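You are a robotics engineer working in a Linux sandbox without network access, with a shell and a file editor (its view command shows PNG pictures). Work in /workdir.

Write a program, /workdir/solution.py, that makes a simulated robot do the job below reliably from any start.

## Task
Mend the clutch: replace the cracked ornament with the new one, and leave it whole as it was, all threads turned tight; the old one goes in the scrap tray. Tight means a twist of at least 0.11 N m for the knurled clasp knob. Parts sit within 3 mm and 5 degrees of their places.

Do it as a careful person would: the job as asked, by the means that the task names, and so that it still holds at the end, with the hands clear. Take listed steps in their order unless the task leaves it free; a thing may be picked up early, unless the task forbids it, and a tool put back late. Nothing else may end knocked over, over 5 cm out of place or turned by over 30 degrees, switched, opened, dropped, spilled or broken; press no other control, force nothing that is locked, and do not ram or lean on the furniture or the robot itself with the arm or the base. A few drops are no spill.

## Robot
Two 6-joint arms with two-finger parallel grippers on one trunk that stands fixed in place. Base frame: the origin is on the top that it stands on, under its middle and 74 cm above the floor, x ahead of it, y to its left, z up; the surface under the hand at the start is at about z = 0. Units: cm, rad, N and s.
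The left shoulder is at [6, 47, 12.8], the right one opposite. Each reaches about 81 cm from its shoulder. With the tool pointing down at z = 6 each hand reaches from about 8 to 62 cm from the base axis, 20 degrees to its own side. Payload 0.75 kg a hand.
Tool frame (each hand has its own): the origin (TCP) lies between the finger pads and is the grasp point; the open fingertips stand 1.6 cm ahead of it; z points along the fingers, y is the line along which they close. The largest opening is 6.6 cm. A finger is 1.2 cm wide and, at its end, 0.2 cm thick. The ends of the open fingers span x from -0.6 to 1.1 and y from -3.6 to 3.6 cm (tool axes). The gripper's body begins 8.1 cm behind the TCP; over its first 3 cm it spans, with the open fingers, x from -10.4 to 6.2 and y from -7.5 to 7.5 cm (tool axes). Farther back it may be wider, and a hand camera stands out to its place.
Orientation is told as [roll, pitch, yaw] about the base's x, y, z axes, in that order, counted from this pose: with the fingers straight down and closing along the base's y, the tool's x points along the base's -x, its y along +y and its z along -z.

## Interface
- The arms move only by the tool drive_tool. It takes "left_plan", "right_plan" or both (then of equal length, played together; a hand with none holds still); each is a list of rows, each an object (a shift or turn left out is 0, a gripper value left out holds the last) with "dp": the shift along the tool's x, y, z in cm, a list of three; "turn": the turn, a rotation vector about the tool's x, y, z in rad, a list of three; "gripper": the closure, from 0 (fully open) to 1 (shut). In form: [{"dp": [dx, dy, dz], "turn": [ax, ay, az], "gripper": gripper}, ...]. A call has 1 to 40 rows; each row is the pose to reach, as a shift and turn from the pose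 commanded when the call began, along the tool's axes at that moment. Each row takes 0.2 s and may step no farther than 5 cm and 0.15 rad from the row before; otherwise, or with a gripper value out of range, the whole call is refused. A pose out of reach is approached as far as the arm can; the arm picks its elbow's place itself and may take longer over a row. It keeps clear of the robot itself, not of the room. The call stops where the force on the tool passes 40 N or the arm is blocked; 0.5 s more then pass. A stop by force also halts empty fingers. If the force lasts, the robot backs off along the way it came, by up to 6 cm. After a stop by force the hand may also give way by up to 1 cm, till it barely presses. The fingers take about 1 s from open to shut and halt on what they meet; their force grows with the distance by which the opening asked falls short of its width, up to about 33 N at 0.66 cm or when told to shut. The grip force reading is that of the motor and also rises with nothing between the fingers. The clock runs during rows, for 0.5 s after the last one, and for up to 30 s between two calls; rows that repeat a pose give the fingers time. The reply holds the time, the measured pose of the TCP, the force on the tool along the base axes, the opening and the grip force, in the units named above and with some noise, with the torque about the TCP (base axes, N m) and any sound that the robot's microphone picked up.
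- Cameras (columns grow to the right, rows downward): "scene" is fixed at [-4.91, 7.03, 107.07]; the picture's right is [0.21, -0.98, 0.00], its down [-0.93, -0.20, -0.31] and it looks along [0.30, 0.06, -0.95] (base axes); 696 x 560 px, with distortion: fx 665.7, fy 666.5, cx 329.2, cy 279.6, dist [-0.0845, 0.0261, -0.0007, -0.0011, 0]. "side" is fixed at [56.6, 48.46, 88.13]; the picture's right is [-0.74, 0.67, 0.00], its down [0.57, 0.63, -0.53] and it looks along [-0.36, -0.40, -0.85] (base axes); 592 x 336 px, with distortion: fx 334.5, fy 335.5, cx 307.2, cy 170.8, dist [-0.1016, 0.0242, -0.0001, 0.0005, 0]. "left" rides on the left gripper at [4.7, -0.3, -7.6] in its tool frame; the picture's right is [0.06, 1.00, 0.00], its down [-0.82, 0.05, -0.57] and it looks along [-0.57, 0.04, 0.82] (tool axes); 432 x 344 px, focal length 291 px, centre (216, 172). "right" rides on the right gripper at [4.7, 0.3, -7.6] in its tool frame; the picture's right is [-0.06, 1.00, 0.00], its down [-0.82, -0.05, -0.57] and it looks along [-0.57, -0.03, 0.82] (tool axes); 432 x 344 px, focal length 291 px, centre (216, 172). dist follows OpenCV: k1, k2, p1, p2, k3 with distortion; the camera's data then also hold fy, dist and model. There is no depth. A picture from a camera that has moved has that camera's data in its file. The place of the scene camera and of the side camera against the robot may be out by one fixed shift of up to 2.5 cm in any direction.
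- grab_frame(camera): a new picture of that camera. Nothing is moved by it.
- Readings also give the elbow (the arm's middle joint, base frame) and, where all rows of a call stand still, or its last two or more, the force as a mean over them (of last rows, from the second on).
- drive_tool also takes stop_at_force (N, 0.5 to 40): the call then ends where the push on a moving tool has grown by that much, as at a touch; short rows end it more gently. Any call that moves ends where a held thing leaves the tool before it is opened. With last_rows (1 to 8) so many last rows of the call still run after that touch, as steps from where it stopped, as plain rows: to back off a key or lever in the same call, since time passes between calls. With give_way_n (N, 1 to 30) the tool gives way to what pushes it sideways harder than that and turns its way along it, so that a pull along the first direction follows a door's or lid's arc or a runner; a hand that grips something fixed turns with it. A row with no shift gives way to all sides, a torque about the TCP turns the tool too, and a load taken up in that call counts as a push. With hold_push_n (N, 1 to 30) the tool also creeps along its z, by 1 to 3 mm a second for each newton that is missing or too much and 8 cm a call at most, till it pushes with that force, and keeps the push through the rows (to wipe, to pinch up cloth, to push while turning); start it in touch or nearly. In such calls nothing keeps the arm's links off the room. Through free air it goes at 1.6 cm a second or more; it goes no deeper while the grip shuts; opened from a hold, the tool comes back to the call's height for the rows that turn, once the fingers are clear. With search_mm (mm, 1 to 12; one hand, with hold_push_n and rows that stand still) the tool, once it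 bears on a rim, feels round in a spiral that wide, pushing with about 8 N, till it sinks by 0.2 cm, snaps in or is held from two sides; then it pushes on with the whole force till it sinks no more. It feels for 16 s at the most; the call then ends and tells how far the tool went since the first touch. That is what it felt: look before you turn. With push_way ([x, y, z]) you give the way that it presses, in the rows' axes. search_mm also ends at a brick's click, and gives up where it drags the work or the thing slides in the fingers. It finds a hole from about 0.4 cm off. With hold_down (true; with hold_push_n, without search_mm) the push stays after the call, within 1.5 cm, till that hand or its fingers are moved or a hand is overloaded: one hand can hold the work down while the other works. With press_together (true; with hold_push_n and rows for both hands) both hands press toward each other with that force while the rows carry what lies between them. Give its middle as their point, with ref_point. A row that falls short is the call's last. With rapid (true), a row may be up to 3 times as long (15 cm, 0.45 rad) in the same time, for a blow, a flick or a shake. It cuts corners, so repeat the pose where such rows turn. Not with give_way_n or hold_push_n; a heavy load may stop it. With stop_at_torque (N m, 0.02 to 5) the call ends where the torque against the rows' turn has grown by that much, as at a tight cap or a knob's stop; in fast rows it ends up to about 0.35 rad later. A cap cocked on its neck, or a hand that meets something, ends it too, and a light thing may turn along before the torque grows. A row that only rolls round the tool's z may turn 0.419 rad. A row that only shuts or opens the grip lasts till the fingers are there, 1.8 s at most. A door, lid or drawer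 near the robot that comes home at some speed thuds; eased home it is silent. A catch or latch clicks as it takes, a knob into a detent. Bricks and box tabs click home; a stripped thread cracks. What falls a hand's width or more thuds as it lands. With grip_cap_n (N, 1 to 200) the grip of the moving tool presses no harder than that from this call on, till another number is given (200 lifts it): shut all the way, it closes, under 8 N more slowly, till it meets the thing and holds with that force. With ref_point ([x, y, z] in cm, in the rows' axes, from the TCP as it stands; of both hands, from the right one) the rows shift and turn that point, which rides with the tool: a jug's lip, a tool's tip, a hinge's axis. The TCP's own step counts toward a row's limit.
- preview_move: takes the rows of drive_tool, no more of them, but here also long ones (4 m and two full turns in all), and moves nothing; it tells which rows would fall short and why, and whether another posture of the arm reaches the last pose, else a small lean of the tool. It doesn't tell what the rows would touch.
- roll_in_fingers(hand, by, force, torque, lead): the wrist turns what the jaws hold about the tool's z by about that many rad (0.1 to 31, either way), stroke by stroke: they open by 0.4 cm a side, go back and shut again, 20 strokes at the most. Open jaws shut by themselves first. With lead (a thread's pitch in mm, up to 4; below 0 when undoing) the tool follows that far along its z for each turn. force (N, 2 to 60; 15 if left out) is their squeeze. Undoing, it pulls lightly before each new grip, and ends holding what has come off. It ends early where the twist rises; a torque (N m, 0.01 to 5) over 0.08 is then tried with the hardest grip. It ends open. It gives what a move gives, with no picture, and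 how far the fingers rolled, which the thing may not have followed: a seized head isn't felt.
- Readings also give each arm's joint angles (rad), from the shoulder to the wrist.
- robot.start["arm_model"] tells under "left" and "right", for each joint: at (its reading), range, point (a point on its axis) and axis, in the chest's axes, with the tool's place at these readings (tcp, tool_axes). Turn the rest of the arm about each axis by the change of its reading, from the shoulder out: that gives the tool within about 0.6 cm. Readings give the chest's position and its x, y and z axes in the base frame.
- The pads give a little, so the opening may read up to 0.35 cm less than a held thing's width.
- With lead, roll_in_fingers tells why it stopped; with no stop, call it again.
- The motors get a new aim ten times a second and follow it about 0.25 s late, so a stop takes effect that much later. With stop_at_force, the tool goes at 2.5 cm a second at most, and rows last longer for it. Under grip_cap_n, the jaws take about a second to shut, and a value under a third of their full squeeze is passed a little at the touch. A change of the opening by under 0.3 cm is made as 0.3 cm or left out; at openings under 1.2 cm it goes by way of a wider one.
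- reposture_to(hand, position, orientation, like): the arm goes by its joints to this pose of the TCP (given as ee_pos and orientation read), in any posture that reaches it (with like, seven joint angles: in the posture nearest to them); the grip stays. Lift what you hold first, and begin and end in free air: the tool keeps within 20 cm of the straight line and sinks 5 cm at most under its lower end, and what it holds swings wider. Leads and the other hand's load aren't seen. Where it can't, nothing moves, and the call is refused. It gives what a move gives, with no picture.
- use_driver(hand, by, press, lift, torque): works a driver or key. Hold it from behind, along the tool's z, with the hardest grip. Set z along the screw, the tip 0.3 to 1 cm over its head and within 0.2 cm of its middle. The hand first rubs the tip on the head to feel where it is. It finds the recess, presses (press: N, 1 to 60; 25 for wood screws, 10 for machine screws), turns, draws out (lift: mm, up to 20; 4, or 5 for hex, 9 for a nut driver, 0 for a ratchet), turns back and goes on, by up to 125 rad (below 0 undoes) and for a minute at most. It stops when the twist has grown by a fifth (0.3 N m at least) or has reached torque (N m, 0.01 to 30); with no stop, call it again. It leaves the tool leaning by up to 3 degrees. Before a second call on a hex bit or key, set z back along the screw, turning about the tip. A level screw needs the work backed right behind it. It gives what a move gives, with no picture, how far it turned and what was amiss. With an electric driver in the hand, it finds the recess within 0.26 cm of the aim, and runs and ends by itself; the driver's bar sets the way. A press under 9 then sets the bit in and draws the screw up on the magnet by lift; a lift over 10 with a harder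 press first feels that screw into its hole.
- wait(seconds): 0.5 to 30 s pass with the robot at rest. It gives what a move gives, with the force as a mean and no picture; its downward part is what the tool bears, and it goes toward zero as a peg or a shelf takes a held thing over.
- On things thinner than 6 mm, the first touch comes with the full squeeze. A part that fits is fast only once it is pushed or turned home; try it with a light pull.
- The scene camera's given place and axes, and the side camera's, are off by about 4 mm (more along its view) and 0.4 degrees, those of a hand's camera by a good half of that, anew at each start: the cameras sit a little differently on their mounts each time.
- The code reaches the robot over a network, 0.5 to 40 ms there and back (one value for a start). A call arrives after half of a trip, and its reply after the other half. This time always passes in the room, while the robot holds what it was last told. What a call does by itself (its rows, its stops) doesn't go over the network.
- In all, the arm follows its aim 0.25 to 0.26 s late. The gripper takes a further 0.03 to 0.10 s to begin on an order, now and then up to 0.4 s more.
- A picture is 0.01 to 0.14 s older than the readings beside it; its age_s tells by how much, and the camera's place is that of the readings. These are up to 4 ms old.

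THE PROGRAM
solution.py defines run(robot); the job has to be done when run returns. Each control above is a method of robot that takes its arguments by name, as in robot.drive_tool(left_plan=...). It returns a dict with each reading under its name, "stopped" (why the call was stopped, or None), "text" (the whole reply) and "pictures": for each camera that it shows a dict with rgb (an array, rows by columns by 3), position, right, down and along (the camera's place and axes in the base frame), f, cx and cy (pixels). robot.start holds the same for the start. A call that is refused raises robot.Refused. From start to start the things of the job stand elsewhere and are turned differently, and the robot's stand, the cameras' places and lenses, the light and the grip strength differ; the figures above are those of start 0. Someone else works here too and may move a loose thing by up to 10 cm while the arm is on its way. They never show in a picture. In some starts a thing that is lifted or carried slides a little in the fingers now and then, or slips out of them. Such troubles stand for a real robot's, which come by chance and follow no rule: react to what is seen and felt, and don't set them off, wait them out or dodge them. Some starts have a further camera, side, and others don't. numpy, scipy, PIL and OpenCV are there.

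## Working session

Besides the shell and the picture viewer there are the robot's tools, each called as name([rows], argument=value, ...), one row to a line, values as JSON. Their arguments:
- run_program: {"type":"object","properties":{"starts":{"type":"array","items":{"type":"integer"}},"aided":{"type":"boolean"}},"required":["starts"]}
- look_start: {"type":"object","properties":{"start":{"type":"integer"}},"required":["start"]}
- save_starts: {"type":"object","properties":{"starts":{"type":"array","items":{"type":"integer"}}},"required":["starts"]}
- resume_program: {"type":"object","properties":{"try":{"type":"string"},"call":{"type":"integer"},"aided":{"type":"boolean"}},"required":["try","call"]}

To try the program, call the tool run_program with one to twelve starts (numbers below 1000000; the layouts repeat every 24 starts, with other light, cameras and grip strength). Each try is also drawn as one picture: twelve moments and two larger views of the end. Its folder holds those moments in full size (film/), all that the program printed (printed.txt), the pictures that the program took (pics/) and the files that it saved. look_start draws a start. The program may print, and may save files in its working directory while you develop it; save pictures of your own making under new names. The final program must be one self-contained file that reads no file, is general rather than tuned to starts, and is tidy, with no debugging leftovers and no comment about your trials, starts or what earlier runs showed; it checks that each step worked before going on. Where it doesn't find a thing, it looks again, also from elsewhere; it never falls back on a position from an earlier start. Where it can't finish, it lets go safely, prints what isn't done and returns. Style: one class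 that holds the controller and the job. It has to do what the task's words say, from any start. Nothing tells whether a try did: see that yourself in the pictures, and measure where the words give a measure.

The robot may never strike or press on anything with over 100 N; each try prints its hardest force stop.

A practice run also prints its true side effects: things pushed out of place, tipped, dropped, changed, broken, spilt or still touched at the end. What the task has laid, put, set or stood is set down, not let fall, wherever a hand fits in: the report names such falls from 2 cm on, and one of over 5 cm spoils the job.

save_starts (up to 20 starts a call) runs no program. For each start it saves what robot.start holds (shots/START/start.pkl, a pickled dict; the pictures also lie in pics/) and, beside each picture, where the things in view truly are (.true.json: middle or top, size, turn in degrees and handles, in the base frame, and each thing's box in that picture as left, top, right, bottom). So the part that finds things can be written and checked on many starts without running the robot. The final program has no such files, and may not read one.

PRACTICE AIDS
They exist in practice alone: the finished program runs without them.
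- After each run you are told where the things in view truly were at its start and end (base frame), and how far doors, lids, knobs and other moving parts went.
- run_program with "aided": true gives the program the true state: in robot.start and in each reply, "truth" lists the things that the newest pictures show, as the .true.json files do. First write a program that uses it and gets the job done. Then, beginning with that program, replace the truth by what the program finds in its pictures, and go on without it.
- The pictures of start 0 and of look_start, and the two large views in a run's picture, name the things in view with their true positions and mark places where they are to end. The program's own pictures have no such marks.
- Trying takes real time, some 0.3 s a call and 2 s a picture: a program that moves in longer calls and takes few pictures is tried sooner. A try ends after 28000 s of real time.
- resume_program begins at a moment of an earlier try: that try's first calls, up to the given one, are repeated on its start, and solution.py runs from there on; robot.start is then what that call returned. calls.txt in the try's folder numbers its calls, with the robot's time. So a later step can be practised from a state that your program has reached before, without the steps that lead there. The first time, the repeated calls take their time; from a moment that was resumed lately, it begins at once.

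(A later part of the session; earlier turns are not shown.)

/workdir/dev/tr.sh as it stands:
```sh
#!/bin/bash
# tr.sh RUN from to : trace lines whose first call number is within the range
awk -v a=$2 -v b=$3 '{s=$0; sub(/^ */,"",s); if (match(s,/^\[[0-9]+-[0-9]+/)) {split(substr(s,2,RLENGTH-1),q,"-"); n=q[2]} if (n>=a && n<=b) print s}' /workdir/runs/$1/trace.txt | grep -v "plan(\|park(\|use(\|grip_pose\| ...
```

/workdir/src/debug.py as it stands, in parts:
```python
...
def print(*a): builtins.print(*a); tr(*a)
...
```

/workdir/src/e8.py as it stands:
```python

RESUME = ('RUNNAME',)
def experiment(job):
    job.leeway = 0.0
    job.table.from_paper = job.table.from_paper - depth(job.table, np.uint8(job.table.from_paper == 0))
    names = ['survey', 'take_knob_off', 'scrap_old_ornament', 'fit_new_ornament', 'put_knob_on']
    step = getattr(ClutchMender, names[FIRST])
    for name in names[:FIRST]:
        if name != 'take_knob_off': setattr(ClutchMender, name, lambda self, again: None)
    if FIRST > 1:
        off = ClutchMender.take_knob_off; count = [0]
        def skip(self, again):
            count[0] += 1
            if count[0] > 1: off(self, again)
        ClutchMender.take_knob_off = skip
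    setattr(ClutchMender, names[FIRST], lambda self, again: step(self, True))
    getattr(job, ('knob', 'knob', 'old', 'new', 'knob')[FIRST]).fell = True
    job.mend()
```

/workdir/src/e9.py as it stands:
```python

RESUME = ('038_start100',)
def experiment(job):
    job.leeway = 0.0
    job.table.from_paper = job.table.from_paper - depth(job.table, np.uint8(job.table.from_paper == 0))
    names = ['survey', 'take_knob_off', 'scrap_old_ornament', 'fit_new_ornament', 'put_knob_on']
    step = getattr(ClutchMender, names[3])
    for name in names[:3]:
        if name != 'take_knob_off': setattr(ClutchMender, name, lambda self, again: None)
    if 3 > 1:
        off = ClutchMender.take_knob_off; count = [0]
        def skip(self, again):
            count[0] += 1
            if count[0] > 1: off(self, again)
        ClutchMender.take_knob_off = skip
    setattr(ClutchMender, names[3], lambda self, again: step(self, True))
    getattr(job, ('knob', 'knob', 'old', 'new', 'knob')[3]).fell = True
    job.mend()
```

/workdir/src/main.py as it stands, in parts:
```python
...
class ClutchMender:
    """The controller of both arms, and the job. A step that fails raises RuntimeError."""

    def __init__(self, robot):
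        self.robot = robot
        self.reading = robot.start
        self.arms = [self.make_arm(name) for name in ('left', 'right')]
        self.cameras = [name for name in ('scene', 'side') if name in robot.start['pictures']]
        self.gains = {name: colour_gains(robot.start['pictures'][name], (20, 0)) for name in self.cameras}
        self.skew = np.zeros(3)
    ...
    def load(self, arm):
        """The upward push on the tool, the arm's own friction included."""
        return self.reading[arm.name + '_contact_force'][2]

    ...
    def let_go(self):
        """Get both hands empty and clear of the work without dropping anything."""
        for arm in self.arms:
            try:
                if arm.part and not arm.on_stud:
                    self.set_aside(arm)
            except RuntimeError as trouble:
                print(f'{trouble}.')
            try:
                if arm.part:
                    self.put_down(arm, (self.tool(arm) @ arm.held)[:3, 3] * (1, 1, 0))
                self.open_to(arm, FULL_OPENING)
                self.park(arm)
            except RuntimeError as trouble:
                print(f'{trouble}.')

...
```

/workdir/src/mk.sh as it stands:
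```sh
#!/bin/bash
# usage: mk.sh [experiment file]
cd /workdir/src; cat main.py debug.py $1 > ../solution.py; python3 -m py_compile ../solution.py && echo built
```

run_program(starts=[110,113,120,121,122,123,124,125,126,127,128,129], aided=true)

```text
start 110: the program ran to its end; ended at 475 s after 382 calls; force stops 0; side effects: none; picture: runs/043_start110/film.png
truly, at the start (base frame, cm): ornament middle [17.5, -3.0, 1.0], turned -149.0 degrees; knurled clasp knob middle [29.0, 0.0, 15.1], turned -90.0 degrees; cracked ornament middle [29.0, 0.0, 13.1], turned -90.0 degrees; scrap tray top [22.8, 34.3, 0.4], turned -97.0 degrees; box clutch middle [29.0, 0.0, 8.0], turned -90.0 degrees; scrap tray middle [22.8, 34.3, 1.3], turned -97.0 degrees; leaflet middle [64.4, 3.3, 13.3], turned -83.0 degrees
truly, at the end (base frame, cm): ornament middle [29.0, -0.1, 13.1], turned 28.0 degrees; knurled clasp knob middle [29.0, 0.0, 15.1], turned -86.0 degrees; cracked ornament middle [23.4, 33.7, 1.4], turned -133.0 degrees; scrap tray top [22.8, 34.3, 0.4], turned -97.0 degrees; scrap tray middle [22.8, 34.3, 1.3], turned -97.0 degrees
      !! 104 drive_tool stopped in row 1 (right hand): the held thing left the tool; the commanded pose is now the measured one []
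Could not take the knob off: the knob slipped out of the fingers.
      [359-374 t463] tighten(right) -> 0.23
The clutch is mended.
real 421 cpu 28 sim 475.1

start 113: the program ran to its end; ended at 436 s after 358 calls; force stops 0; side effects: none; picture: runs/043_start113/film.png
truly, at the start (base frame, cm): ornament middle [21.2, 8.9, 1.0], turned 57.0 degrees; knurled clasp knob middle [11.0, 10.0, 15.1], turned 90.0 degrees; cracked ornament middle [11.0, 10.0, 13.1], turned 90.0 degrees; scrap tray top [1.6, -13.6, 0.4], turned 89.0 degrees; box clutch middle [11.0, 10.0, 8.0], turned 90.0 degrees
truly, at the end (base frame, cm): ornament middle [11.0, 10.1, 13.1], turned 60.0 degrees; knurled clasp knob middle [11.0, 10.0, 15.1], turned -72.0 degrees; cracked ornament middle [1.5, -13.5, 1.4], turned -78.0 degrees; scrap tray top [1.6, -13.6, 0.4], turned 89.0 degrees; box clutch middle [11.0, 10.0, 8.0], turned 89.0 degrees
      [337-351 t426] tighten(left) -> 0.25
The clutch is mended.
real 404 cpu 21 sim 435.8

start 120: the program ran to its end; ended at 444 s after 376 calls; force stops 0; side effects: none; picture: runs/043_start120/film.png
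truly, at the start (base frame, cm): ornament middle [36.8, -8.2, 1.0], turned -28.0 degrees; knurled clasp knob middle [19.0, 10.0, 15.1], turned -90.0 degrees; cracked ornament middle [19.0, 10.0, 13.1], turned -90.0 degrees; scrap tray top [30.2, 29.9, 0.4], turned -72.0 degrees; scrap tray middle [30.2, 29.9, 1.3], turned -72.0 degrees; box clutch middle [19.0, 10.0, 8.0], turned -90.0 degrees; leaflet middle [61.6, 14.7, 13.3], turned -95.0 degrees
truly, at the end (base frame, cm): ornament middle [18.9, 10.1, 13.1], turned 28.0 degrees; knurled clasp knob middle [19.0, 10.1, 15.1], turned -83.0 degrees; cracked ornament middle [29.9, 29.8, 1.4], turned -106.0 degrees; scrap tray top [30.2, 29.9, 0.4], turned -72.0 degrees; scrap tray middle [30.2, 29.9, 1.3], turned -72.0 degrees; box clutch middle [19.0, 10.1, 8.0], turned -91.0 degrees; repair ticket middle [55.4, -23.0, 3.1], turned -90.0 degrees
      [350-369 t435] tighten(left) -> 0.26
The clutch is mended.
real 416 cpu 21 sim 444.1

start 121: the program ran to its end; ended at 444 s after 360 calls; force stops 0; side effects: none; picture: runs/043_start121/film.png
truly, at the start (base frame, cm): ornament middle [25.2, -13.5, 1.0], turned -37.0 degrees; knurled clasp knob middle [14.0, 5.0, 15.1], turned -90.0 degrees; cracked ornament middle [14.0, 5.0, 13.1], turned -90.0 degrees; scrap tray top [22.6, 26.1, 0.4], turned -96.0 degrees; box clutch middle [14.0, 5.0, 8.0], turned -90.0 degrees; leaflet middle [47.4, 16.1, 13.3], turned -76.0 degrees; scrap tray middle [22.6, 26.1, 1.3], turned -96.0 degrees; ribbon reel middle [60.8, 50.0, 1.3], turned -40.0 degrees; repair ticket middle [50.4, -28.0, 3.1], turned -90.0 degrees
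truly, at the end (base frame, cm): ornament middle [14.0, 5.1, 13.1], turned -88.0 degrees; knurled clasp knob middle [14.0, 5.0, 15.1], turned 93.0 degrees; cracked ornament middle [22.6, 26.2, 1.4], turned -148.0 degrees; scrap tray top [22.6, 26.1, 0.4], turned -96.0 degrees; scrap tray middle [22.6, 26.1, 1.3], turned -96.0 degrees; repair ticket middle [50.4, -28.0, 3.1], turned -90.0 degrees; leaflet middle [47.4, 16.1, 13.3], turned -76.0 degrees; ribbon reel middle [60.8, 50.0, 1.3], turned -40.0 degrees; thread spool middle [62.0, 61.0, 2.8], turned -90.0 degrees
      !! 82 drive_tool stopped in row 7 (left hand): the held thing left the tool; the commanded pose is now the measured one [('heard', 'thud')]
Could not take the knob off: the knob slipped out of the fingers.
      [337-353 t434] tighten(left) -> 0.24
The clutch is mended.
real 412 cpu 25 sim 444.1

start 122: the program ran to its end; ended at 544 s after 438 calls; force stops 0; side effects: none; picture: runs/043_start122/film.png
truly, at the start (base frame, cm): ornament middle [40.6, -8.0, 1.0], turned 121.0 degrees; knurled clasp knob middle [29.0, 0.0, 15.1], turned -90.0 degrees; cracked ornament middle [29.0, 0.0, 13.1], turned -90.0 degrees; scrap tray top [28.4, 34.4, 0.4], turned -128.0 degrees; box clutch middle [29.0, 0.0, 8.0], turned -90.0 degrees; leaflet middle [60.1, -3.4, 13.3], turned -75.0 degrees; scrap tray middle [28.4, 34.4, 1.3], turned -128.0 degrees
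truly, at the end (base frame, cm): ornament middle [28.9, 0.1, 13.1], turned -121.0 degrees; knurled clasp knob middle [29.0, 0.1, 15.1], turned 175.0 degrees; cracked ornament middle [29.0, 33.1, 1.4], turned -126.0 degrees; scrap tray top [28.4, 34.4, 0.4], turned -128.0 degrees; scrap tray middle [28.4, 34.4, 1.3], turned -128.0 degrees
      [414-430 t532] tighten(right) -> 0.25
The clutch is mended.
real 481 cpu 31 sim 543.7

start 123: the program ran to its end; ended at 466 s after 386 calls; force stops 0; side effects: none; picture: runs/043_start123/film.png
truly, at the start (base frame, cm): ornament middle [38.7, 0.4, 1.0], turned -6.0 degrees; knurled clasp knob middle [29.0, 5.0, 15.1], turned -90.0 degrees; cracked ornament middle [29.0, 5.0, 13.1], turned -90.0 degrees; scrap tray top [22.2, 28.2, 0.4], turned -68.0 degrees; scrap tray middle [22.2, 28.2, 1.3], turned -68.0 degrees; box clutch middle [29.0, 5.0, 8.0], turned -90.0 degrees; leaflet middle [61.2, 11.7, 13.3], turned -98.0 degrees
truly, at the end (base frame, cm): ornament middle [28.9, 4.9, 13.1], turned 59.0 degrees; knurled clasp knob middle [29.0, 4.9, 15.1], turned -60.0 degrees; cracked ornament middle [22.9, 28.1, 1.4], turned -113.0 degrees; scrap tray top [22.1, 28.2, 0.4], turned -68.0 degrees; scrap tray middle [22.1, 28.2, 1.3], turned -68.0 degrees
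      [366-379 t456] tighten(left) -> 0.22
The clutch is mended.
real 429 cpu 29 sim 466.1

start 124: the program ran to its end; ended at 560 s after 444 calls; force stops 0; side effects: none; picture: runs/043_start124/film.png
truly, at the start (base frame, cm): ornament middle [43.3, -4.9, 1.0], turned -160.0 degrees; knurled clasp knob middle [24.0, 5.0, 15.1], turned -90.0 degrees; cracked ornament middle [24.0, 5.0, 13.1], turned -90.0 degrees; scrap tray top [35.0, 27.1, 0.4], turned -70.0 degrees; box clutch middle [24.0, 5.0, 8.0], turned -90.0 degrees; scrap tray middle [35.0, 27.1, 1.3], turned -70.0 degrees; leaflet middle [64.4, 10.0, 13.3], turned -95.0 degrees
truly, at the end (base frame, cm): ornament middle [24.0, 4.9, 13.1], turned -120.0 degrees; knurled clasp knob middle [24.0, 4.9, 15.1], turned 58.0 degrees; cracked ornament middle [34.9, 26.6, 1.4], turned -111.0 degrees; scrap tray top [35.0, 27.1, 0.4], turned -70.0 degrees; scrap tray middle [35.0, 27.1, 1.3], turned -70.0 degrees
      !! 254 drive_tool stopped in row 7 (left hand): the held thing left the tool; the commanded pose is now the measured one [('heard', 'thud')]
Could not screw the knob on tight: the knob slipped out of the fingers.
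      [400-415 t531] tighten(left) -> 0.19
      [422-436 t550] tighten(left) -> 0.30
The clutch is mended.
real 495 cpu 29 sim 560.3

start 125: the program ran to its end; ended at 476 s after 395 calls; force stops 0; side effects: none; picture: runs/043_start125/film.png
truly, at the start (base frame, cm): ornament middle [27.6, -13.5, 1.0], turned -17.0 degrees; knurled clasp knob middle [24.0, 5.0, 15.1], turned -90.0 degrees; cracked ornament middle [24.0, 5.0, 13.1], turned -90.0 degrees; scrap tray top [23.8, 33.3, 0.4], turned -110.0 degrees; box clutch middle [24.0, 5.0, 8.0], turned -90.0 degrees; scrap tray middle [23.8, 33.3, 1.3], turned -110.0 degrees; leaflet middle [63.5, 8.7, 13.3], turned -97.0 degrees
truly, at the end (base frame, cm): ornament middle [24.0, 5.1, 13.1], turned 58.0 degrees; knurled clasp knob middle [23.9, 5.1, 15.1], turned -96.0 degrees; cracked ornament middle [24.3, 33.1, 1.4], turned -130.0 degrees; scrap tray top [23.8, 33.3, 0.4], turned -110.0 degrees; scrap tray middle [23.8, 33.3, 1.3], turned -110.0 degrees
      [373-388 t466] tighten(left) -> 0.24
The clutch is mended.
real 427 cpu 21 sim 475.9

start 126: the program ran to its end; ended at 451 s after 355 calls; force stops 0; side effects: none; picture: runs/043_start126/film.png
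truly, at the start (base frame, cm): ornament middle [16.6, -20.5, 1.0], turned 36.0 degrees; knurled clasp knob middle [24.0, 0.0, 15.1], turned -90.0 degrees; cracked ornament middle [24.0, 0.0, 13.1], turned -90.0 degrees; scrap tray top [17.6, 25.8, 0.4], turned -79.0 degrees; box clutch middle [24.0, 0.0, 8.0], turned -90.0 degrees; scrap tray middle [17.6, 25.8, 1.3], turned -79.0 degrees; leaflet middle [67.1, 0.7, 13.3], turned -93.0 degrees; repair ticket middle [60.4, -33.0, 3.1], turned -90.0 degrees
truly, at the end (base frame, cm): ornament middle [24.0, 0.1, 13.1], turned -28.0 degrees; knurled clasp knob middle [24.0, 0.1, 15.1], turned -82.0 degrees; cracked ornament middle [18.6, 24.7, 1.4], turned -116.0 degrees; scrap tray top [17.6, 25.8, 0.4], turned -79.0 degrees; scrap tray middle [17.6, 25.8, 1.3], turned -79.0 degrees; repair ticket middle [60.4, -33.0, 3.1], turned -90.0 degrees
      [332-347 t439] tighten(right) -> 0.22
The clutch is mended.
real 409 cpu 24 sim 451.1

start 127: the program ran to its end; ended at 450 s after 375 calls; force stops 0; side effects: none; picture: runs/043_start127/film.png
truly, at the start (base frame, cm): ornament middle [27.1, 11.7, 1.0], turned -75.0 degrees; knurled clasp knob middle [11.0, 10.0, 15.1], turned 90.0 degrees; cracked ornament middle [11.0, 10.0, 13.1], turned 90.0 degrees; scrap tray top [19.7, -13.3, 0.4], turned 90.0 degrees; box clutch middle [11.0, 10.0, 8.0], turned 90.0 degrees; scrap tray middle [19.7, -13.3, 1.3], turned 90.0 degrees
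truly, at the end (base frame, cm): ornament middle [10.9, 10.0, 13.1], turned -33.0 degrees; knurled clasp knob middle [11.0, 10.1, 15.1], turned -92.0 degrees; cracked ornament middle [19.8, -13.0, 1.4], turned 11.0 degrees; scrap tray top [19.0, -13.2, 0.4], turned 90.0 degrees; scrap tray middle [19.0, -13.2, 1.3], turned 90.0 degrees; box clutch middle [11.0, 10.1, 8.0], turned 89.0 degrees
      [330-346 t420] tighten(left) -> 0.17
      [354-368 t439] tighten(left) -> 0.26
The clutch is mended.
real 420 cpu 21 sim 449.6

start 128: the program ran to its end; ended at 487 s after 409 calls; force stops 0; side effects: none; picture: runs/043_start128/film.png
truly, at the start (base frame, cm): ornament middle [20.5, -18.1, 1.0], turned 101.0 degrees; knurled clasp knob middle [29.0, -5.0, 15.1], turned -90.0 degrees; cracked ornament middle [29.0, -5.0, 13.1], turned -90.0 degrees; scrap tray top [40.9, 22.8, 0.4], turned -60.0 degrees; box clutch middle [29.0, -5.0, 8.0], turned -90.0 degrees; scrap tray middle [40.9, 22.8, 1.3], turned -60.0 degrees
truly, at the end (base frame, cm): ornament middle [29.0, -5.0, 13.1], turned 89.0 degrees; knurled clasp knob middle [29.0, -5.0, 15.1], turned -39.0 degrees; cracked ornament middle [41.0, 22.8, 1.4], turned -107.0 degrees; scrap tray top [40.9, 22.8, 0.4], turned -60.0 degrees; scrap tray middle [40.9, 22.8, 1.3], turned -60.0 degrees
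      [360-378 t455] tighten(right) -> 0.19
      [386-401 t475] tighten(right) -> 0.28
The clutch is mended.
real 439 cpu 24 sim 486.7

start 129: the program ran to its end; ended at 476 s after 394 calls; force stops 0; side effects: none; picture: runs/043_start129/film.png
truly, at the start (base frame, cm): ornament middle [18.8, -4.8, 1.0], turned 50.0 degrees; knurled clasp knob middle [29.0, 0.0, 15.1], turned -90.0 degrees; cracked ornament middle [29.0, 0.0, 13.1], turned -90.0 degrees; scrap tray top [38.7, 32.8, 0.4], turned -83.0 degrees; box clutch middle [29.0, 0.0, 8.0], turned -90.0 degrees; scrap tray middle [38.7, 32.8, 1.3], turned -83.0 degrees
truly, at the end (base frame, cm): ornament middle [29.0, 0.0, 13.1], turned -121.0 degrees; knurled clasp knob middle [29.0, 0.1, 15.1], turned -75.0 degrees; cracked ornament middle [39.0, 32.1, 1.4], turned -120.0 degrees; scrap tray top [38.7, 32.8, 0.4], turned -83.0 degrees; scrap tray middle [38.7, 32.8, 1.3], turned -83.0 degrees
      [339-356 t439] tighten(left) -> 0.16
      [365-386 t465] tighten(left) -> 0.24
The clutch is mended.
real 417 cpu 21 sim 475.7
```

```bash
cd /workdir; python3 - <<'EOF'
import pickle
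L=[e for e in pickle.load(open('/workdir/runs/042_start115/log.pkl','rb')) if e[0]!='state']
last=None
for i,(n,k,r) in enumerate(L):
    if i<200: continue
    for t in r.get('truth',[]):
        if t['name']=='ornament' and 'yaw' in t:
            if last is None or abs(t['yaw']-last)>1.5: print(i,n,t['yaw'],t['centre'],end=' | '); last=t['yaw']
EOF
echo; dev/tr.sh 042_start115 400 460 130 | grep -v centre | sed 's/ TRUE.*//' | head -30; dev/tr.sh 043_start122 0 500 170 | grep "spot(\|pick_up\|find(\|offer(\|lift_off\|start_thread\|caught"
```

```text
200 drive_tool -150.0 [28.6, 0.4, 17.5] | 365 drive_tool -164.0 [29.0, 0.0, 13.1] | 
[400-400 t453] stroke(right,-2.60,0.40) -> True rel [-0.03  0.09  3.37] tilt 0.8
[403-404 t459] slide(right,[0.10,0,0.85],T[29.81 -0.46 15.68]z[ 0.1 -0.7],0,0.20) -> True
[406-406 t460] grasp(right,knob,T[29.81 -0.46 15.68]z[ 0.1 -0.7]) rel [-0.05 -0.03  3.25] tilt 0.1
[401-406 t460] regrip(right,2.60)
[407-407 t465] stroke(right,-2.60,0.40) -> True rel [-0.15 -0.2   3.36] tilt 1.8
[410-411 t471] slide(right,[0.10,0,0.85],T[29.81 -0.46 15.62]z[ 0.1 -0.7],0,0.20) -> True
[412-412 t472] grasp(right,knob,T[29.81 -0.46 15.62]z[ 0.1 -0.7]) rel [-0.04  0.1   3.22] tilt 0.3
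[408-412 t472] regrip(right,2.60)
[413-413 t478] stroke(right,-2.60,0.40) -> True rel [-0.13  0.09  3.26] tilt 0.6
[419-419 t486] grasp(right,knob,T[29.81 -0.46 15.55]z[ 0.1 -0.7]) rel [-0.12 -0.06  3.09] tilt 0.4
[414-419 t486] regrip(right,2.60)
[420-420 t491] stroke(right,-2.60,0.40) -> True rel [-0.04 -0.08  3.3 ] tilt 1.2
[423-424 t496] slide(right,[0.10,0,0.85],T[29.81 -0.46 15.48]z[ 0.1 -0.7],0,0.20) -> True
[426-426 t498] grasp(right,knob,T[29.81 -0.46 15.48]z[ 0.1 -0.7]) rel [-0.13  0.06  3.09] tilt 0.2
[421-426 t498] regrip(right,2.60)
[427-427 t509] stroke(right,-2.60,0.14) -> True rel [-0.36 -0.05  3.31] tilt 1.3
[434-434 t517] grasp(right,knob,T[29.81 -0.46 15.42]z[ 0.1 -0.7]) rel [-0.18  0.15  3.02] tilt 0.5
[428-434 t517] regrip(right,2.60)
!! 435 drive_tool stopped in row 3 (right hand): the torque grew by the amount asked; the commanded pose is now the measured one [
[435-435 t519] stroke(right,-2.60,0.14) -> False rel [-0.15  0.09  3.02] tilt 0.2
[447-447 t528] grasp(right,knob,T[29.81 -0.46 15.41]z[ 0.1 -0.7]) rel [-0.06  0.02  3.02] tilt 0.2
[444-447 t528] regrip(right,0.70,0.30)
[448-448 t529] stroke(right,0.65) -> True rel [-0.03 -0.    3.02] tilt 0.1
[449-449 t530] stroke(right,0.60) -> True rel [-0.05  0.05  2.96] tilt 0.3
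[450-450 t531] stroke(right,0.55) -> True rel [-0.02  0.02  3.02] tilt 0.3
[451-451 t532] stroke(right,0.50) -> True rel [-0.05 -0.01  2.96] tilt 0.2
[452-452 t532] stroke(right,0.45) -> True rel [-0.02 -0.04  2.96] tilt 0.1
[453-453 t533] stroke(right,0.40) -> True rel [-0.03 -0.05  3.  ] tilt 0.1
[454-454 t534] stroke(right,0.35) -> True rel [-0.03 -0.01  3.  ] tilt 0.1
[455-455 t535] stroke(right,0.30) -> True rel [-0.04 -0.01  3.02] tilt 0.2
[81-93 t127] lift_off(right) -> True
[94-93 t127] free_spot(knob,[right,-0.01],[right,0],7) -> [17.06 -2.52  1.06]
[135-146 t190] lift_off(left) -> True
[168-170 t216] find(new ornament)
[172-178 t230] spot(right,new ornament) -> True hits 4 share 0.71 rest [41.22 -8.7   1.29] axis [0. 0. 1.] TRUE [40.6, -8.0, 1.0] tilt 0
[171-193 t242] pick_up(right,new ornament,0) -> True
[223-222 t267] caught(right) -> True
[194-222 t267] offer(right,3.21,0)
[238-245 t293] spot(right,knob) -> True hits 72 share 0.90 rest [16.99 -2.65  1.35] axis [-0. -0.  1.] TRUE [16.2, -2.2, 1.0] tilt 0
[237-249 t297] pick_up(right,knob,0) -> False
[251-258 t309] spot(right,knob) -> True hits 63 share 0.79 rest [21.87  1.87  0.92] axis [ 0. -0.  1.] TRUE [21.2, 2.2, 1.0] tilt 0
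[250-258 t309] pick_up(right,knob,0) -> False
[260-267 t325] spot(right,knob) -> True hits 70 share 0.88 rest [22.    1.87  1.07] axis [-0.  0.  1.] TRUE [21.2, 2.2, 1.0] tilt 0
[259-281 t343] pick_up(right,knob,-0.30) -> True
[282-281 t343] free_spot(knob,[right,-0.30],[right,0],7) -> [17.06 -2.52  1.06]
[300-307 t374] spot(right,knob) -> True hits 63 share 0.79 rest [17.02 -2.62  1.27] axis [ 0. -0.  1.] TRUE [16.3, -2.2, 1.0] tilt 0
[299-320 t384] pick_up(right,knob,0) -> True
[345-344 t404] caught(right) -> True
[321-344 t404] offer(right,-0.11,0)
[347-363 t419] lift_off(right) -> False
[321-363 t419] start_thread(right,-0.11)
```

```bash
cd /workdir; dev/tr.sh 042_start115 335 385 210 | grep -v "centre\|watch_clutch" | sed 's/ cl \[.*\] 0//' | head -24
```

```text
[330-339 t389] slide(right,[ 0.12 -0.01  1.61],T[29.71 -0.41 12.48]z[ 0.4 -0.3],2.20,0.10,0.18) -> False rel [ 0.05 -0.04  3.78] tilt 1.2 TRUE [0.3 0.  3.7] tilt 1 yaw 28.0
[341-340 t389] watch_held(right,..) -> True hits 50 share 0.96 held T[ 0.12 -0.01  0.6 ]z[-0.5  0.2] rel [ 0.03 -0.04  3.79] tilt 1.3 TRUE [0.3 0.  3.7] tilt 1 yaw 28.0
[341-340 t389] caught(right) -> False
[341-343 t391] slide(right,[ 0.13 -0.01  1.6 ],T[29.5  -0.44 12.46]z[ 0.5 -0.3],3.70,1.00,0.40) -> True rel [ 0.08 -0.1   4.85] tilt 1.2 TRUE [ 0.1 -0.1  4.7] tilt 1 yaw 28.0
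[345-344 t391] watch_held(right,..) -> True hits 52 share 1.00 held T[ 0.12 -0.01  0.6 ]z[-0.5  0.3] rel [ 0.08 -0.1   4.85] tilt 1.2 TRUE [ 0.1 -0.1  4.7] tilt 1 yaw 28.0
[345-346 t393] settle(right,T[29.64 -0.49 18.58]z[0.  0.6]) miss [ 0.    0.05 -0.  ] [0.15 0.01 0.05]
[348-347 t393] watch_held(right,..) -> True hits 45 share 0.87 held T[ 0.12 -0.    0.6 ]z[-0.4  0.3] rel [0.05 0.02 5.5 ] tilt 0.1 TRUE [0.  0.  5.4] tilt 0 yaw 27.0
[348-352 t397] slide(right,[ 0.13 -0.01  1.6 ],T[29.49 -0.44 12.47]z[ 0.5 -0.3],3.05) -> True rel [-0.06  0.01  4.02] tilt 0.8 TRUE [-0.1  0.   3.9] tilt 1 yaw 27.0
[354-353 t397] watch_held(right,..) -> True hits 48 share 0.92 held T[ 0.1  -0.01  0.64]z[-0.8  0.2] rel [-0.03  0.    3.98] tilt 1.0 TRUE [-0.1  0.   3.9] tilt 1 yaw 27.0
[360-370 t410] slide(right,[ 0.11 -0.01  1.64],T[29.58 -0.42 12.44]z[ 0.5 -0.3],2.20,0.10,0.18) -> False rel [ 0.07 -0.08  3.53] tilt 0.7 TRUE [0.  0.  3.5] tilt 0 yaw 23.0
[372-371 t410] watch_held(right,..) -> True hits 48 share 0.91 held T[ 0.15 -0.01  0.62]z[-0.7  0.2] rel [ 0.01 -0.08  3.54] tilt 0.6 TRUE [0.  0.  3.5] tilt 0 yaw 23.0
[372-371 t410] caught(right) -> True
[313-371 t410] offer(right,-0.10,0)
[373-373 t413] stroke(right,-2.60,0.15) -> True rel [-0.01  0.04  3.5 ] tilt 1.6 TRUE [0.  0.  3.4] tilt 0 yaw -54.0 undone 37.9 tw 0.11 open 2.36 F [-3.9, -7.0, 5.2] M [0.02, -0.22, 0.11
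[374-381 t419] slide(right,[ 0.15 -0.01  0.62],T[29.61 -0.46 12.44]z[ 0.6 -0.2],4.10,0.15) -> False rel [ 0.21 -0.12  3.9 ] tilt 0.3 TRUE [ 0.  -0.1  3.5] tilt 1 yaw -55.0 cl [29.1, -0.1, 8.4] 1
[383-382 t419] watch_held(right,..) -> True hits 43 share 0.84 held T[0.15 0.01 0.67]z[-0.7  0.2] rel [ 0.23 -0.12  3.86] tilt 0.3 TRUE [ 0.  -0.1  3.5] tilt 1 yaw -55.0 cl [29.1, -0.1, 8.4] 1
[383-385 t422] slide(right,[ 0.15 -0.01  0.62],T[29.61 -0.46 12.44]z[ 0.6 -0.2],3.40,0.20) -> False rel [0.02 0.12 3.1 ] tilt 1.3 TRUE [0.  0.  3.4] tilt 0 yaw -55.0
```

```bash
cd /workdir; head -12 runs/037_start102/printed.txt | cut -c1-150; tail -3 runs/037_start102/printed.txt; tail -1 runs/037_start102/calls.txt; sed -i 's/    job.leeway = 0.0/    job.leeway = 0.0; job.turner = job.nearest(job.clutch[:3, 3])/' src/e8.py
```

```text
      !! 93 drive_tool None [('heard', 'thud')]
   DROP 93 knob [-11.   3.   8.]
Could not take the knob off: the knob slipped out of the fingers.
   DROP 142 cracked ornament [-1.  5.  8.]
Could not put the cracked ornament in the tray: the cracked ornament slipped out of the fingers.
Could not put the cracked ornament in the tray: the cracked ornament is not to be seen.
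Could not put the cracked ornament in the tray: the cracked ornament is not to be seen.
Could not put the cracked ornament in the tray: the cracked ornament is not to be seen.
Could not put the cracked ornament in the tray: the cracked ornament is not to be seen.
Could not put the cracked ornament in the tray: the cracked ornament is not to be seen.
Could not put the cracked ornament in the tray: the cracked ornament is not to be seen.
Could not put the cracked ornament in the tray: the cracked ornament is not to be seen.
Could not put the cracked ornament in the tray: the cracked ornament is not to be seen.
Not done: put the cracked ornament in the tray; fit the new ornament; screw the knob on tight.
real 900 cpu 111 sim 1130.2
819 1130.2 s drive_tool
```

```bash
cd /workdir; python3 - <<'EOF'
p='/workdir/src/main.py'; s=open(p).read()
a='''            except RuntimeError as trouble:
                print(f'Could not {steps[0][0]}'''
assert s.count(a)==1
s=s.replace(a,a.replace('RuntimeError','(RuntimeError, ValueError)'))
open(p,'w').write(s)
EOF
sed 's/RUNNAME/037_start102/; s/FIRST/2/g' src/e8.py > src/e9.py; src/mk.sh e9.py
```

```text
built
```

resume_program(try="037_start102", call=819, aided=true)

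```text
start 102: the program ran to its end; ended at 1715 s after 471 calls; force stops 0; side effects: none; picture: runs/044_start102/film.png
truly, at the start (base frame, cm): ornament middle [16.6, -20.5, 1.0], turned 36.0 degrees; knurled clasp knob middle [24.0, 0.0, 15.1], turned -90.0 degrees; cracked ornament middle [24.0, 0.0, 13.1], turned -90.0 degrees; scrap tray top [17.6, 25.8, 0.4], turned -79.0 degrees; box clutch middle [24.0, 0.0, 8.0], turned -90.0 degrees; scrap tray middle [17.6, 25.8, 1.3], turned -79.0 degrees; leaflet middle [67.1, 0.7, 13.3], turned -93.0 degrees
truly, at the end (base frame, cm): ornament middle [24.1, -0.1, 13.1], turned -151.0 degrees; knurled clasp knob middle [24.0, -0.1, 15.1], turned 1.0 degrees; cracked ornament middle [17.9, 25.7, 1.4], turned -137.0 degrees; scrap tray top [17.6, 25.8, 0.4], turned -79.0 degrees; scrap tray middle [17.6, 25.8, 1.3], turned -79.0 degrees; repair ticket middle [60.4, -33.0, 3.1], turned -90.0 degrees
      !! 122 drive_tool stopped in row 4 (right hand): the held thing left the tool; the commanded pose is now the measured one []
Could not fit the new ornament: the new ornament slipped out of the fingers.
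      [450-463 t1704] tighten(left) -> 0.24
The clutch is mended.
real 489 cpu 44 sim 1715.2
```

```bash
cd /workdir; dev/tr.sh 044_start102 0 340 190 | grep "height_on\|take_off\|lift_off\|free_spot\|grasp(\|spot(\|pick_up" | grep -v "undone [0-3]" | sed 's/ undone.*//' | cut -c1-170| head -30; src/mk.sh e6.py
```

```text
[1-5 t1138] height_on_stud(left,cracked ornament) -> 2.25 hits 127 share 0.91
[23-23 t1152] grasp(left,cracked ornament,T[24.53  0.62 15.64]z[-0.3  0.2]) rel [-0.1  -0.05  3.19] tilt 0.3 TRUE [0.5 0.  3.1] tilt 37 yaw -101.0 cl [24.0, 0.1, 8.0] 0
[24-33 t1158] lift_off(left) -> True
[34-33 t1158] free_spot(cracked ornament,[left,-0.01],[left,0],7) -> [12.43 10.18  1.43]
[51-58 t1190] spot(left,cracked ornament) -> True hits 79 share 0.82 rest [12.54  9.63  1.71] axis [0. 0. 1.] TRUE [12.1, 9.5, 1.0] tilt 0
[75-75 t1203] grasp(left,cracked ornament,T[12.46  9.61  1.48]z[0. 0.]) TRUE [12.1, 9.5, 1.0] tilt 0
[50-76 t1205] pick_up(left,cracked ornament,0) -> True
[6-76 t1205] take_off(cracked ornament,[17.95 26.1   1.4 ],2.25) -> {arm=left lean=0 yaws=[-2.30,-1.05]}
[103-109 t1249] spot(right,new ornament) -> True hits 4 share 0.56 rest [ 17.36 -20.54   1.5 ] axis [-0. -0.  1.] TRUE [16.6, -20.5, 1.0] tilt 0
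[119-119 t1256] grasp(right,new ornament,T[ 17.29 -20.65   1.39]z[0. 0.]) TRUE [16.6, -20.1, 1.0] tilt 0
[102-121 t1257] pick_up(right,new ornament,0) -> True
[128-132 t1276] height_on_stud(left,new ornament) hits 3 share 0.12
[138-145 t1298] spot(right,new ornament) -> True hits 7 share 0.89 rest [ 12.52 -27.2    1.12] axis [ 0.02 -0.03 -1.  ] TRUE [11.9, -27.1, 1.0] tilt 180
[153-153 t1308] grasp(right,new ornament,T[ 12.56 -27.28   1.01]z[-0. -2.]) TRUE [11.9, -27.2, 1.0] tilt 180
[155-154 t1309] free_spot(new ornament,[right,0.95],[left,0],12) -> [41.83 16.48  1.46]
[137-174 t1333] pick_up(right,new ornament,0) -> False
[178-184 t1353] spot(left,new ornament) -> True hits 4 share 0.15 rest [39.88 16.65  1.73] axis [0.06 0.95 0.32] TRUE [39.6, 15.8, 1.7] tilt 74
[195-195 t1366] grasp(left,new ornament,T[39.69 16.55  1.66]z[ 3.2 54.7]) TRUE [39.6, 15.8, 1.7] tilt 74
[197-196 t1368] free_spot(new ornament,[left,0.95],[left,0],12) -> [41.83 18.58  1.43]
[175-215 t1392] pick_up(left,new ornament,0) -> False
[217-225 t1409] spot(left,new ornament) -> True hits 4 share 0.75 rest [42.18 18.69  1.08] axis [ 0. -0.  1.] TRUE [42.0, 17.8, 1.0] tilt 0
[240-240 t1420] grasp(left,new ornament,T[42.19 18.62  1.09]z[0. 0.]) TRUE [42.0, 17.9, 1.0] tilt 0
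[216-242 t1421] pick_up(left,new ornament,0) -> True
[279-280 t1455] height_on_stud(left,new ornament) -> 0.05 hits 15 share 0.57
[284-290 t1475] spot(right,knob) -> True hits 55 share 0.69 rest [17.82  1.89  1.65] axis [ 0. -0.  1.] TRUE [16.9, 2.1, 1.0] tilt 0
[281-290 t1475] pick_up(right,knob,0.45) -> False
[292-299 t1494] spot(right,knob) -> True hits 58 share 0.72 rest [17.71  2.01  1.14] axis [ 0. -0.  1.] TRUE [16.9, 2.1, 1.0] tilt 0
[321-321 t1517] grasp(right,knob,T[17.69  1.94  1.35]z[0. 0.]) TRUE [16.9, 2.1, 1.0] tilt 0
[291-323 t1518] pick_up(right,knob,0.60) -> True
[324-323 t1518] free_spot(knob,[right,0.60],[left,0],7) -> [10.33 12.28  1.46]
built
```

run_program(starts=[130,131,133,135,137,138,140,143], aided=true)

```text
start 130: the program ran to its end; ended at 731 s after 523 calls; force stops 0; side effects: none; picture: runs/045_start130/film.png
truly, at the start (base frame, cm): ornament middle [43.3, 0.7, 1.0], turned -177.0 degrees; knurled clasp knob middle [29.0, 10.0, 15.1], turned -90.0 degrees; cracked ornament middle [29.0, 10.0, 13.1], turned -90.0 degrees; scrap tray top [24.4, 36.5, 0.4], turned -84.0 degrees; scrap tray middle [24.4, 36.5, 1.3], turned -84.0 degrees; box clutch middle [29.0, 10.0, 8.0], turned -90.0 degrees
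truly, at the end (base frame, cm): ornament middle [8.9, 21.3, 1.7], turned -84.0 degrees; knurled clasp knob middle [18.5, 8.8, 1.0], turned 78.0 degrees; cracked ornament middle [24.1, 36.3, 1.4], turned -140.0 degrees; scrap tray top [24.4, 36.6, 0.4], turned -84.0 degrees; scrap tray middle [24.4, 36.6, 1.3], turned -84.0 degrees; box clutch middle [28.9, 10.1, 8.0], turned -90.0 degrees
      !! 100 drive_tool None [('heard', 'thud')]
   DROP 100 knob [-10.  -1.  -1.]
Could not take the knob off: the knob slipped out of the fingers.
      !! 154 drive_tool None [('heard', 'thud')]
   DROP 154 cracked ornament [-4. 23.  9.]
Could not put the cracked ornament in the tray: the cracked ornament slipped out of the fingers.
      !! 243 drive_tool None [('heard', 'thud')]
   DROP 243 new ornament [ 6. -4.  9.]
Could not fit the new ornament: the new ornament slipped out of the fingers.
Could not fit the new ornament: the new ornament is not where it was.
Could not fit the new ornament: the fingers did not get hold of the new ornament.
Could not fit the new ornament: the new ornament is not where it was.
Could not fit the new ornament: the new ornament is not where it was.
Could not fit the new ornament: the new ornament is not where it was.
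Could not fit the new ornament: the new ornament is not where it was.
Could not fit the new ornament: the new ornament is not where it was.
Could not fit the new ornament: the new ornament is not where it was.
Could not fit the new ornament: the new ornament is not where it was.
Not done: fit the new ornament; screw the knob on tight.
real 609 cpu 79 sim 730.6

start 131: the program ran to its end; ended at 745 s after 585 calls; force stops 0; side effects: clasp knob was dropped, not set down; picture: runs/045_start131/film.png
truly, at the start (base frame, cm): ornament middle [30.8, -15.4, 1.0], turned -24.0 degrees; knurled clasp knob middle [29.0, 10.0, 15.1], turned -90.0 degrees; cracked ornament middle [29.0, 10.0, 13.1], turned -90.0 degrees; scrap tray top [24.2, 35.5, 0.4], turned -68.0 degrees; box clutch middle [29.0, 10.0, 8.0], turned -90.0 degrees; scrap tray middle [24.2, 35.5, 1.3], turned -68.0 degrees; leaflet middle [61.0, 12.1, 13.3], turned -92.0 degrees
truly, at the end (base frame, cm): ornament middle [29.0, 10.1, 13.1], turned 150.0 degrees; knurled clasp knob middle [29.0, 10.0, 15.1], turned -58.0 degrees; cracked ornament middle [23.5, 35.0, 1.4], turned 113.0 degrees; scrap tray top [24.2, 35.5, 0.4], turned -68.0 degrees; scrap tray middle [24.2, 35.5, 1.3], turned -68.0 degrees; box clutch middle [29.0, 10.0, 8.0], turned -91.0 degrees
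      !! 100 drive_tool None [('heard', 'thud')]
   DROP 100 knob [-12.   1.   9.]
Could not take the knob off: the knob slipped out of the fingers.
   DROP 144 cracked ornament [-1.  5.  9.]
Could not put the cracked ornament in the tray: the cracked ornament slipped out of the fingers.
Could not put the cracked ornament in the tray: the cracked ornament is not where it was.
      !! 245 drive_tool None [('heard', 'thud')]
   DROP 245 new ornament [ -1. -15.   9.]
Could not fit the new ornament: the new ornament slipped out of the fingers.
      !! 356 drive_tool None [('heard', 'thud')]
   DROP 356 knob [-17.   7.   2.]
Could not screw the knob on tight: the knob slipped out of the fingers.
      [558-578 t736] tighten(left) -> 0.24
The clutch is mended.
real 689 cpu 48 sim 745.2

start 133: the program ran to its end; ended at 1392 s after 977 calls; force stops 0; side effects: clasp stone on the floor; picture: runs/045_start133/film.png
truly, at the start (base frame, cm): ornament middle [6.4, -16.5, 1.0], turned -71.0 degrees; knurled clasp knob middle [24.0, -10.0, 15.1], turned -90.0 degrees; cracked ornament middle [24.0, -10.0, 13.1], turned -90.0 degrees; scrap tray top [39.6, 17.4, 0.4], turned -72.0 degrees; box clutch middle [24.0, -10.0, 8.0], turned -90.0 degrees; scrap tray middle [39.6, 17.4, 1.3], turned -72.0 degrees; thread spool middle [72.0, 46.0, 2.8], turned -90.0 degrees; repair ticket middle [60.4, -43.0, 3.1], turned -90.0 degrees; ribbon reel middle [70.8, 35.0, 1.3], turned -40.0 degrees; leaflet middle [62.3, -1.1, 13.3], turned -92.0 degrees
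truly, at the end (base frame, cm): 
      !! 90 drive_tool None [('heard', 'thud')]
   DROP 90 knob [-9.  1.  9.]
Could not take the knob off: the knob slipped out of the fingers.
      !! 157 drive_tool stopped in row 6 (left hand): the held thing left the tool; the commanded pose is now the measured one [('heard', 'thud')]
   DROP 157 cracked ornament [ 7. 12.  9.]
Could not put the cracked ornament in the tray: the cracked ornament slipped out of the fingers.
      !! 222 drive_tool stopped in row 7 (left hand): the held thing left the tool; the commanded pose is now the measured one []
Could not put the cracked ornament in the tray: the cracked ornament slipped out of the fingers.
Could not put the cracked ornament in the tray: the fingers did not get hold of the cracked ornament.
      !! 302 drive_tool stopped in row 5 (right hand): the held thing left the tool; the commanded pose is now the measured one []
Could not fit the new ornament: the new ornament slipped out of the fingers.
      !! 339 drive_tool None [('heard', 'thud, thud')]
      !! 340 wait None [('heard', 'thud')]
   DROP 339 new ornament [-14.  -6.   9.]
Could not fit the new ornament: the new ornament slipped out of the fingers.
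Could not fit the new ornament: the new ornament is not to be seen.
Could not fit the new ornament: the new ornament is not to be seen.
Could not fit the new ornament: the new ornament is not to be seen.
Could not fit the new ornament: the new ornament is not to be seen.
Could not fit the new ornament: the new ornament is not to be seen.
Could not fit the new ornament: the new ornament is not to be seen.
Could not fit the new ornament: the new ornament is not to be seen.
Could not fit the new ornament: the new ornament is not to be seen.
Not done: fit the new ornament; screw the knob on tight.
real 1089 cpu 114 sim 1391.9

start 135: the program ran to its end; ended at 791 s after 618 calls; force stops 0; side effects: clasp knob was dropped, not set down; picture: runs/045_start135/film.png
truly, at the start (base frame, cm): ornament middle [24.2, 23.3, 1.0], turned 167.0 degrees; knurled clasp knob middle [11.0, 10.0, 15.1], turned 90.0 degrees; cracked ornament middle [11.0, 10.0, 13.1], turned 90.0 degrees; scrap tray top [18.4, -19.5, 0.4], turned 57.0 degrees; box clutch middle [11.0, 10.0, 8.0], turned 90.0 degrees; scrap tray middle [18.4, -19.5, 1.3], turned 57.0 degrees
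truly, at the end (base frame, cm): ornament middle [11.1, 10.1, 13.1], turned -152.0 degrees; knurled clasp knob middle [11.1, 10.1, 15.1], turned 38.0 degrees; cracked ornament middle [18.7, -19.0, 1.4], turned -165.0 degrees; scrap tray top [18.4, -19.5, 0.4], turned 57.0 degrees; scrap tray middle [18.4, -19.5, 1.3], turned 57.0 degrees; box clutch middle [11.1, 10.1, 8.0], turned 90.0 degrees
      !! 84 drive_tool None [('heard', 'thud')]
   DROP 84 knob [6. 1. 9.]
Could not take the knob off: the knob slipped out of the fingers.
      !! 133 drive_tool None [('heard', 'thud')]
   DROP 133 cracked ornament [  4. -17.  10.]
Could not put the cracked ornament in the tray: the cracked ornament slipped out of the fingers.
      !! 236 drive_tool None [('heard', 'thud')]
   DROP 236 new ornament [7. 7. 9.]
Could not fit the new ornament: the new ornament slipped out of the fingers.
      !! 328 drive_tool None [('heard', 'thud')]
   DROP 328 knob [29. -8.  9.]
Could not screw the knob on tight: the knob slipped out of the fingers.
      !! 374 drive_tool stopped in row 9 (left hand): the held thing left the tool; the commanded pose is now the measured one [('heard', 'thud')]
Could not screw the knob on tight: the knob slipped out of the fingers.
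Could not screw the knob on tight: the knob is not where it was.
      [597-611 t781] tighten(left) -> 0.23
The clutch is mended.
real 717 cpu 57 sim 791.4

start 137: the program ran to its end; ended at 855 s after 639 calls; force stops 0; side effects: clasp knob was dropped, not set down; picture: runs/045_start137/film.png
truly, at the start (base frame, cm): ornament middle [21.2, 8.9, 1.0], turned 57.0 degrees; knurled clasp knob middle [11.0, 10.0, 15.1], turned 90.0 degrees; cracked ornament middle [11.0, 10.0, 13.1], turned 90.0 degrees; scrap tray top [1.6, -13.6, 0.4], turned 89.0 degrees; box clutch middle [11.0, 10.0, 8.0], turned 90.0 degrees
truly, at the end (base frame, cm): ornament middle [11.0, 10.1, 13.1], turned 122.0 degrees; knurled clasp knob middle [11.0, 10.1, 15.1], turned -31.0 degrees; cracked ornament middle [1.8, -12.7, 1.4], turned 164.0 degrees; scrap tray top [1.6, -13.6, 0.4], turned 89.0 degrees; box clutch middle [11.0, 10.1, 8.0], turned 89.0 degrees
      !! 85 drive_tool None [('heard', 'thud')]
   DROP 85 knob [1. 3. 9.]
Could not take the knob off: the knob slipped out of the fingers.
      !! 134 drive_tool None [('heard', 'thud')]
   DROP 134 cracked ornament [  3. -16.   8.]
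Could not put the cracked ornament in the tray: the cracked ornament slipped out of the fingers.
      !! 235 drive_tool None [('heard', 'thud, thud')]
   DROP 235 new ornament [ 0. -0.  9.]
Could not fit the new ornament: the new ornament slipped out of the fingers.
      !! 468 drive_tool None [('heard', 'thud')]
   DROP 468 knob [  4. -21.   8.]
Could not screw the knob on tight: the knob slipped out of the fingers.
      [618-632 t845] tighten(left) -> 0.25
The clutch is mended.
real 754 cpu 61 sim 854.8

start 138: the program ran to its end; ended at 949 s after 640 calls; force stops 0; side effects: none; picture: runs/045_start138/film.png
truly, at the start (base frame, cm): ornament middle [33.5, -11.4, 1.0], turned 124.0 degrees; knurled clasp knob middle [24.0, 0.0, 15.1], turned -90.0 degrees; cracked ornament middle [24.0, 0.0, 13.1], turned -90.0 degrees; scrap tray top [40.6, 17.2, 0.4], turned -60.0 degrees; box clutch middle [24.0, 0.0, 8.0], turned -90.0 degrees; scrap tray middle [40.6, 17.2, 1.3], turned -60.0 degrees; leaflet middle [62.2, 7.4, 13.3], turned -93.0 degrees
truly, at the end (base frame, cm): ornament middle [12.1, 20.6, 1.7], turned -134.0 degrees; knurled clasp knob middle [13.2, 4.3, 1.0], turned 92.0 degrees; cracked ornament middle [40.5, 16.9, 1.4], turned -20.0 degrees; scrap tray top [40.6, 17.2, 0.4], turned -60.0 degrees; scrap tray middle [40.6, 17.2, 1.3], turned -60.0 degrees; repair ticket middle [60.4, -33.0, 3.1], turned -90.0 degrees
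      !! 95 drive_tool None [('heard', 'thud')]
   DROP 95 knob [-11.   4.   4.]
Could not take the knob off: the knob slipped out of the fingers.
      !! 141 drive_tool None [('heard', 'thud')]
   DROP 141 cracked ornament [11. 11.  8.]
Could not put the cracked ornament in the tray: the cracked ornament slipped out of the fingers.
      !! 240 drive_tool None [('heard', 'thud')]
   DROP 240 new ornament [  9. -12.   9.]
Could not fit the new ornament: the new ornament slipped out of the fingers.
Could not fit the new ornament: the new ornament is not where it was.
Could not fit the new ornament: the new ornament is not where it was.
Could not fit the new ornament: the new ornament is not where it was.
Could not fit the new ornament: the new ornament is not where it was.
Could not fit the new ornament: the new ornament is not where it was.
Could not fit the new ornament: the new ornament is not where it was.
Could not fit the new ornament: the new ornament is not where it was.
Could not fit the new ornament: the new ornament is not where it was.
Could not fit the new ornament: the new ornament is not where it was.
Not done: fit the new ornament; screw the knob on tight.
real 782 cpu 103 sim 948.7

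start 140: the program ran to its end; ended at 803 s after 568 calls; force stops 0; side effects: clasp knob on the floor; picture: runs/045_start140/film.png
truly, at the start (base frame, cm): ornament middle [27.2, -21.2, 1.0], turned -13.0 degrees; knurled clasp knob middle [24.0, 5.0, 15.1], turned -90.0 degrees; cracked ornament middle [24.0, 5.0, 13.1], turned -90.0 degrees; scrap tray top [40.6, 32.2, 0.4], turned -59.0 degrees; box clutch middle [24.0, 5.0, 8.0], turned -90.0 degrees; scrap tray middle [40.6, 32.2, 1.3], turned -59.0 degrees; leaflet middle [64.1, 8.9, 13.3], turned -95.0 degrees
truly, at the end (base frame, cm): ornament middle [23.9, 5.1, 13.1], turned 29.0 degrees; cracked ornament middle [40.8, 31.8, 1.4], turned 85.0 degrees; scrap tray top [40.6, 32.2, 0.4], turned -59.0 degrees; scrap tray middle [40.6, 32.2, 1.3], turned -59.0 degrees; repair ticket middle [60.4, -28.0, 3.1], turned -90.0 degrees
      !! 96 drive_tool None [('heard', 'thud')]
      !! 97 wait None [('heard', 'thud, thud, thud, thud')]
   DROP 96 knob [-6.  0.  8.]
Could not take the knob off: the knob slipped out of the fingers.
      !! 141 drive_tool None [('heard', 'thud, thud')]
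   DROP 141 cracked ornament [ 8. 12.  9.]
Could not put the cracked ornament in the tray: the cracked ornament slipped out of the fingers.
      !! 233 drive_tool None [('heard', 'thud')]
   DROP 233 new ornament [  1. -10.   9.]
Could not fit the new ornament: the new ornament slipped out of the fingers.
Could not fit the new ornament: the new ornament is not where it was.
Could not fit the new ornament: the new ornament is not where it was.
      !! 336 drive_tool None [('right hand out of reach, approached as far as the arm can', 'row 12 (row 12: the arm is stretched; short by 0.5 cm and 0.017 rad)')]
Could not fit the new ornament: the right arm fell short.
Could not screw the knob on tight: no arm can take the knob there.
Could not screw the knob on tight: no arm can take the knob there.
Could not screw the knob on tight: no arm can take the knob there.
Could not screw the knob on tight: no arm can take the knob there.
Could not screw the knob on tight: no arm can take the knob there.
Could not screw the knob on tight: no arm can take the knob there.
Could not screw the knob on tight: no arm can take the knob there.
Could not screw the knob on tight: no arm can take the knob there.
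Could not screw the knob on tight: no arm can take the knob there.
Could not screw the knob on tight: no arm can take the knob there.
Not done: screw the knob on tight.
real 743 cpu 129 sim 802.7

start 143: the program ran to its end; ended at 709 s after 546 calls; force stops 0; side effects: clasp knob was dropped, not set down; picture: runs/045_start143/film.png
truly, at the start (base frame, cm): ornament middle [40.5, -1.1, 1.0], turned -132.0 degrees; knurled clasp knob middle [29.0, 0.0, 15.1], turned -90.0 degrees; cracked ornament middle [29.0, 0.0, 13.1], turned -90.0 degrees; scrap tray top [31.4, 30.8, 0.4], turned -72.0 degrees; box clutch middle [29.0, 0.0, 8.0], turned -90.0 degrees; scrap tray middle [31.4, 30.8, 1.3], turned -72.0 degrees; leaflet middle [65.1, 11.2, 13.3], turned -100.0 degrees
truly, at the end (base frame, cm): ornament middle [29.0, 0.0, 13.1], turned 57.0 degrees; knurled clasp knob middle [28.9, 0.1, 15.1], turned -130.0 degrees; cracked ornament middle [30.8, 30.1, 1.4], turned 141.0 degrees; scrap tray top [31.4, 30.8, 0.4], turned -72.0 degrees; scrap tray middle [31.4, 30.8, 1.3], turned -72.0 degrees
      !! 98 drive_tool None [('heard', 'thud')]
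   DROP 98 knob [-6.  3.  8.]
Could not take the knob off: the knob slipped out of the fingers.
      !! 142 drive_tool None [('heard', 'thud')]
   DROP 142 cracked ornament [ 2. 22.  8.]
Could not put the cracked ornament in the tray: the cracked ornament slipped out of the fingers.
   DROP 247 new ornament [ 3. -1. 10.]
Could not fit the new ornament: the new ornament slipped out of the fingers.
      !! 405 drive_tool None [('heard', 'thud')]
   DROP 405 knob [-22.   9.   9.]
Could not screw the knob on tight: the knob slipped out of the fingers.
      [522-538 t698] tighten(left) -> 0.28
The clutch is mended.
real 634 cpu 49 sim 709.2
```

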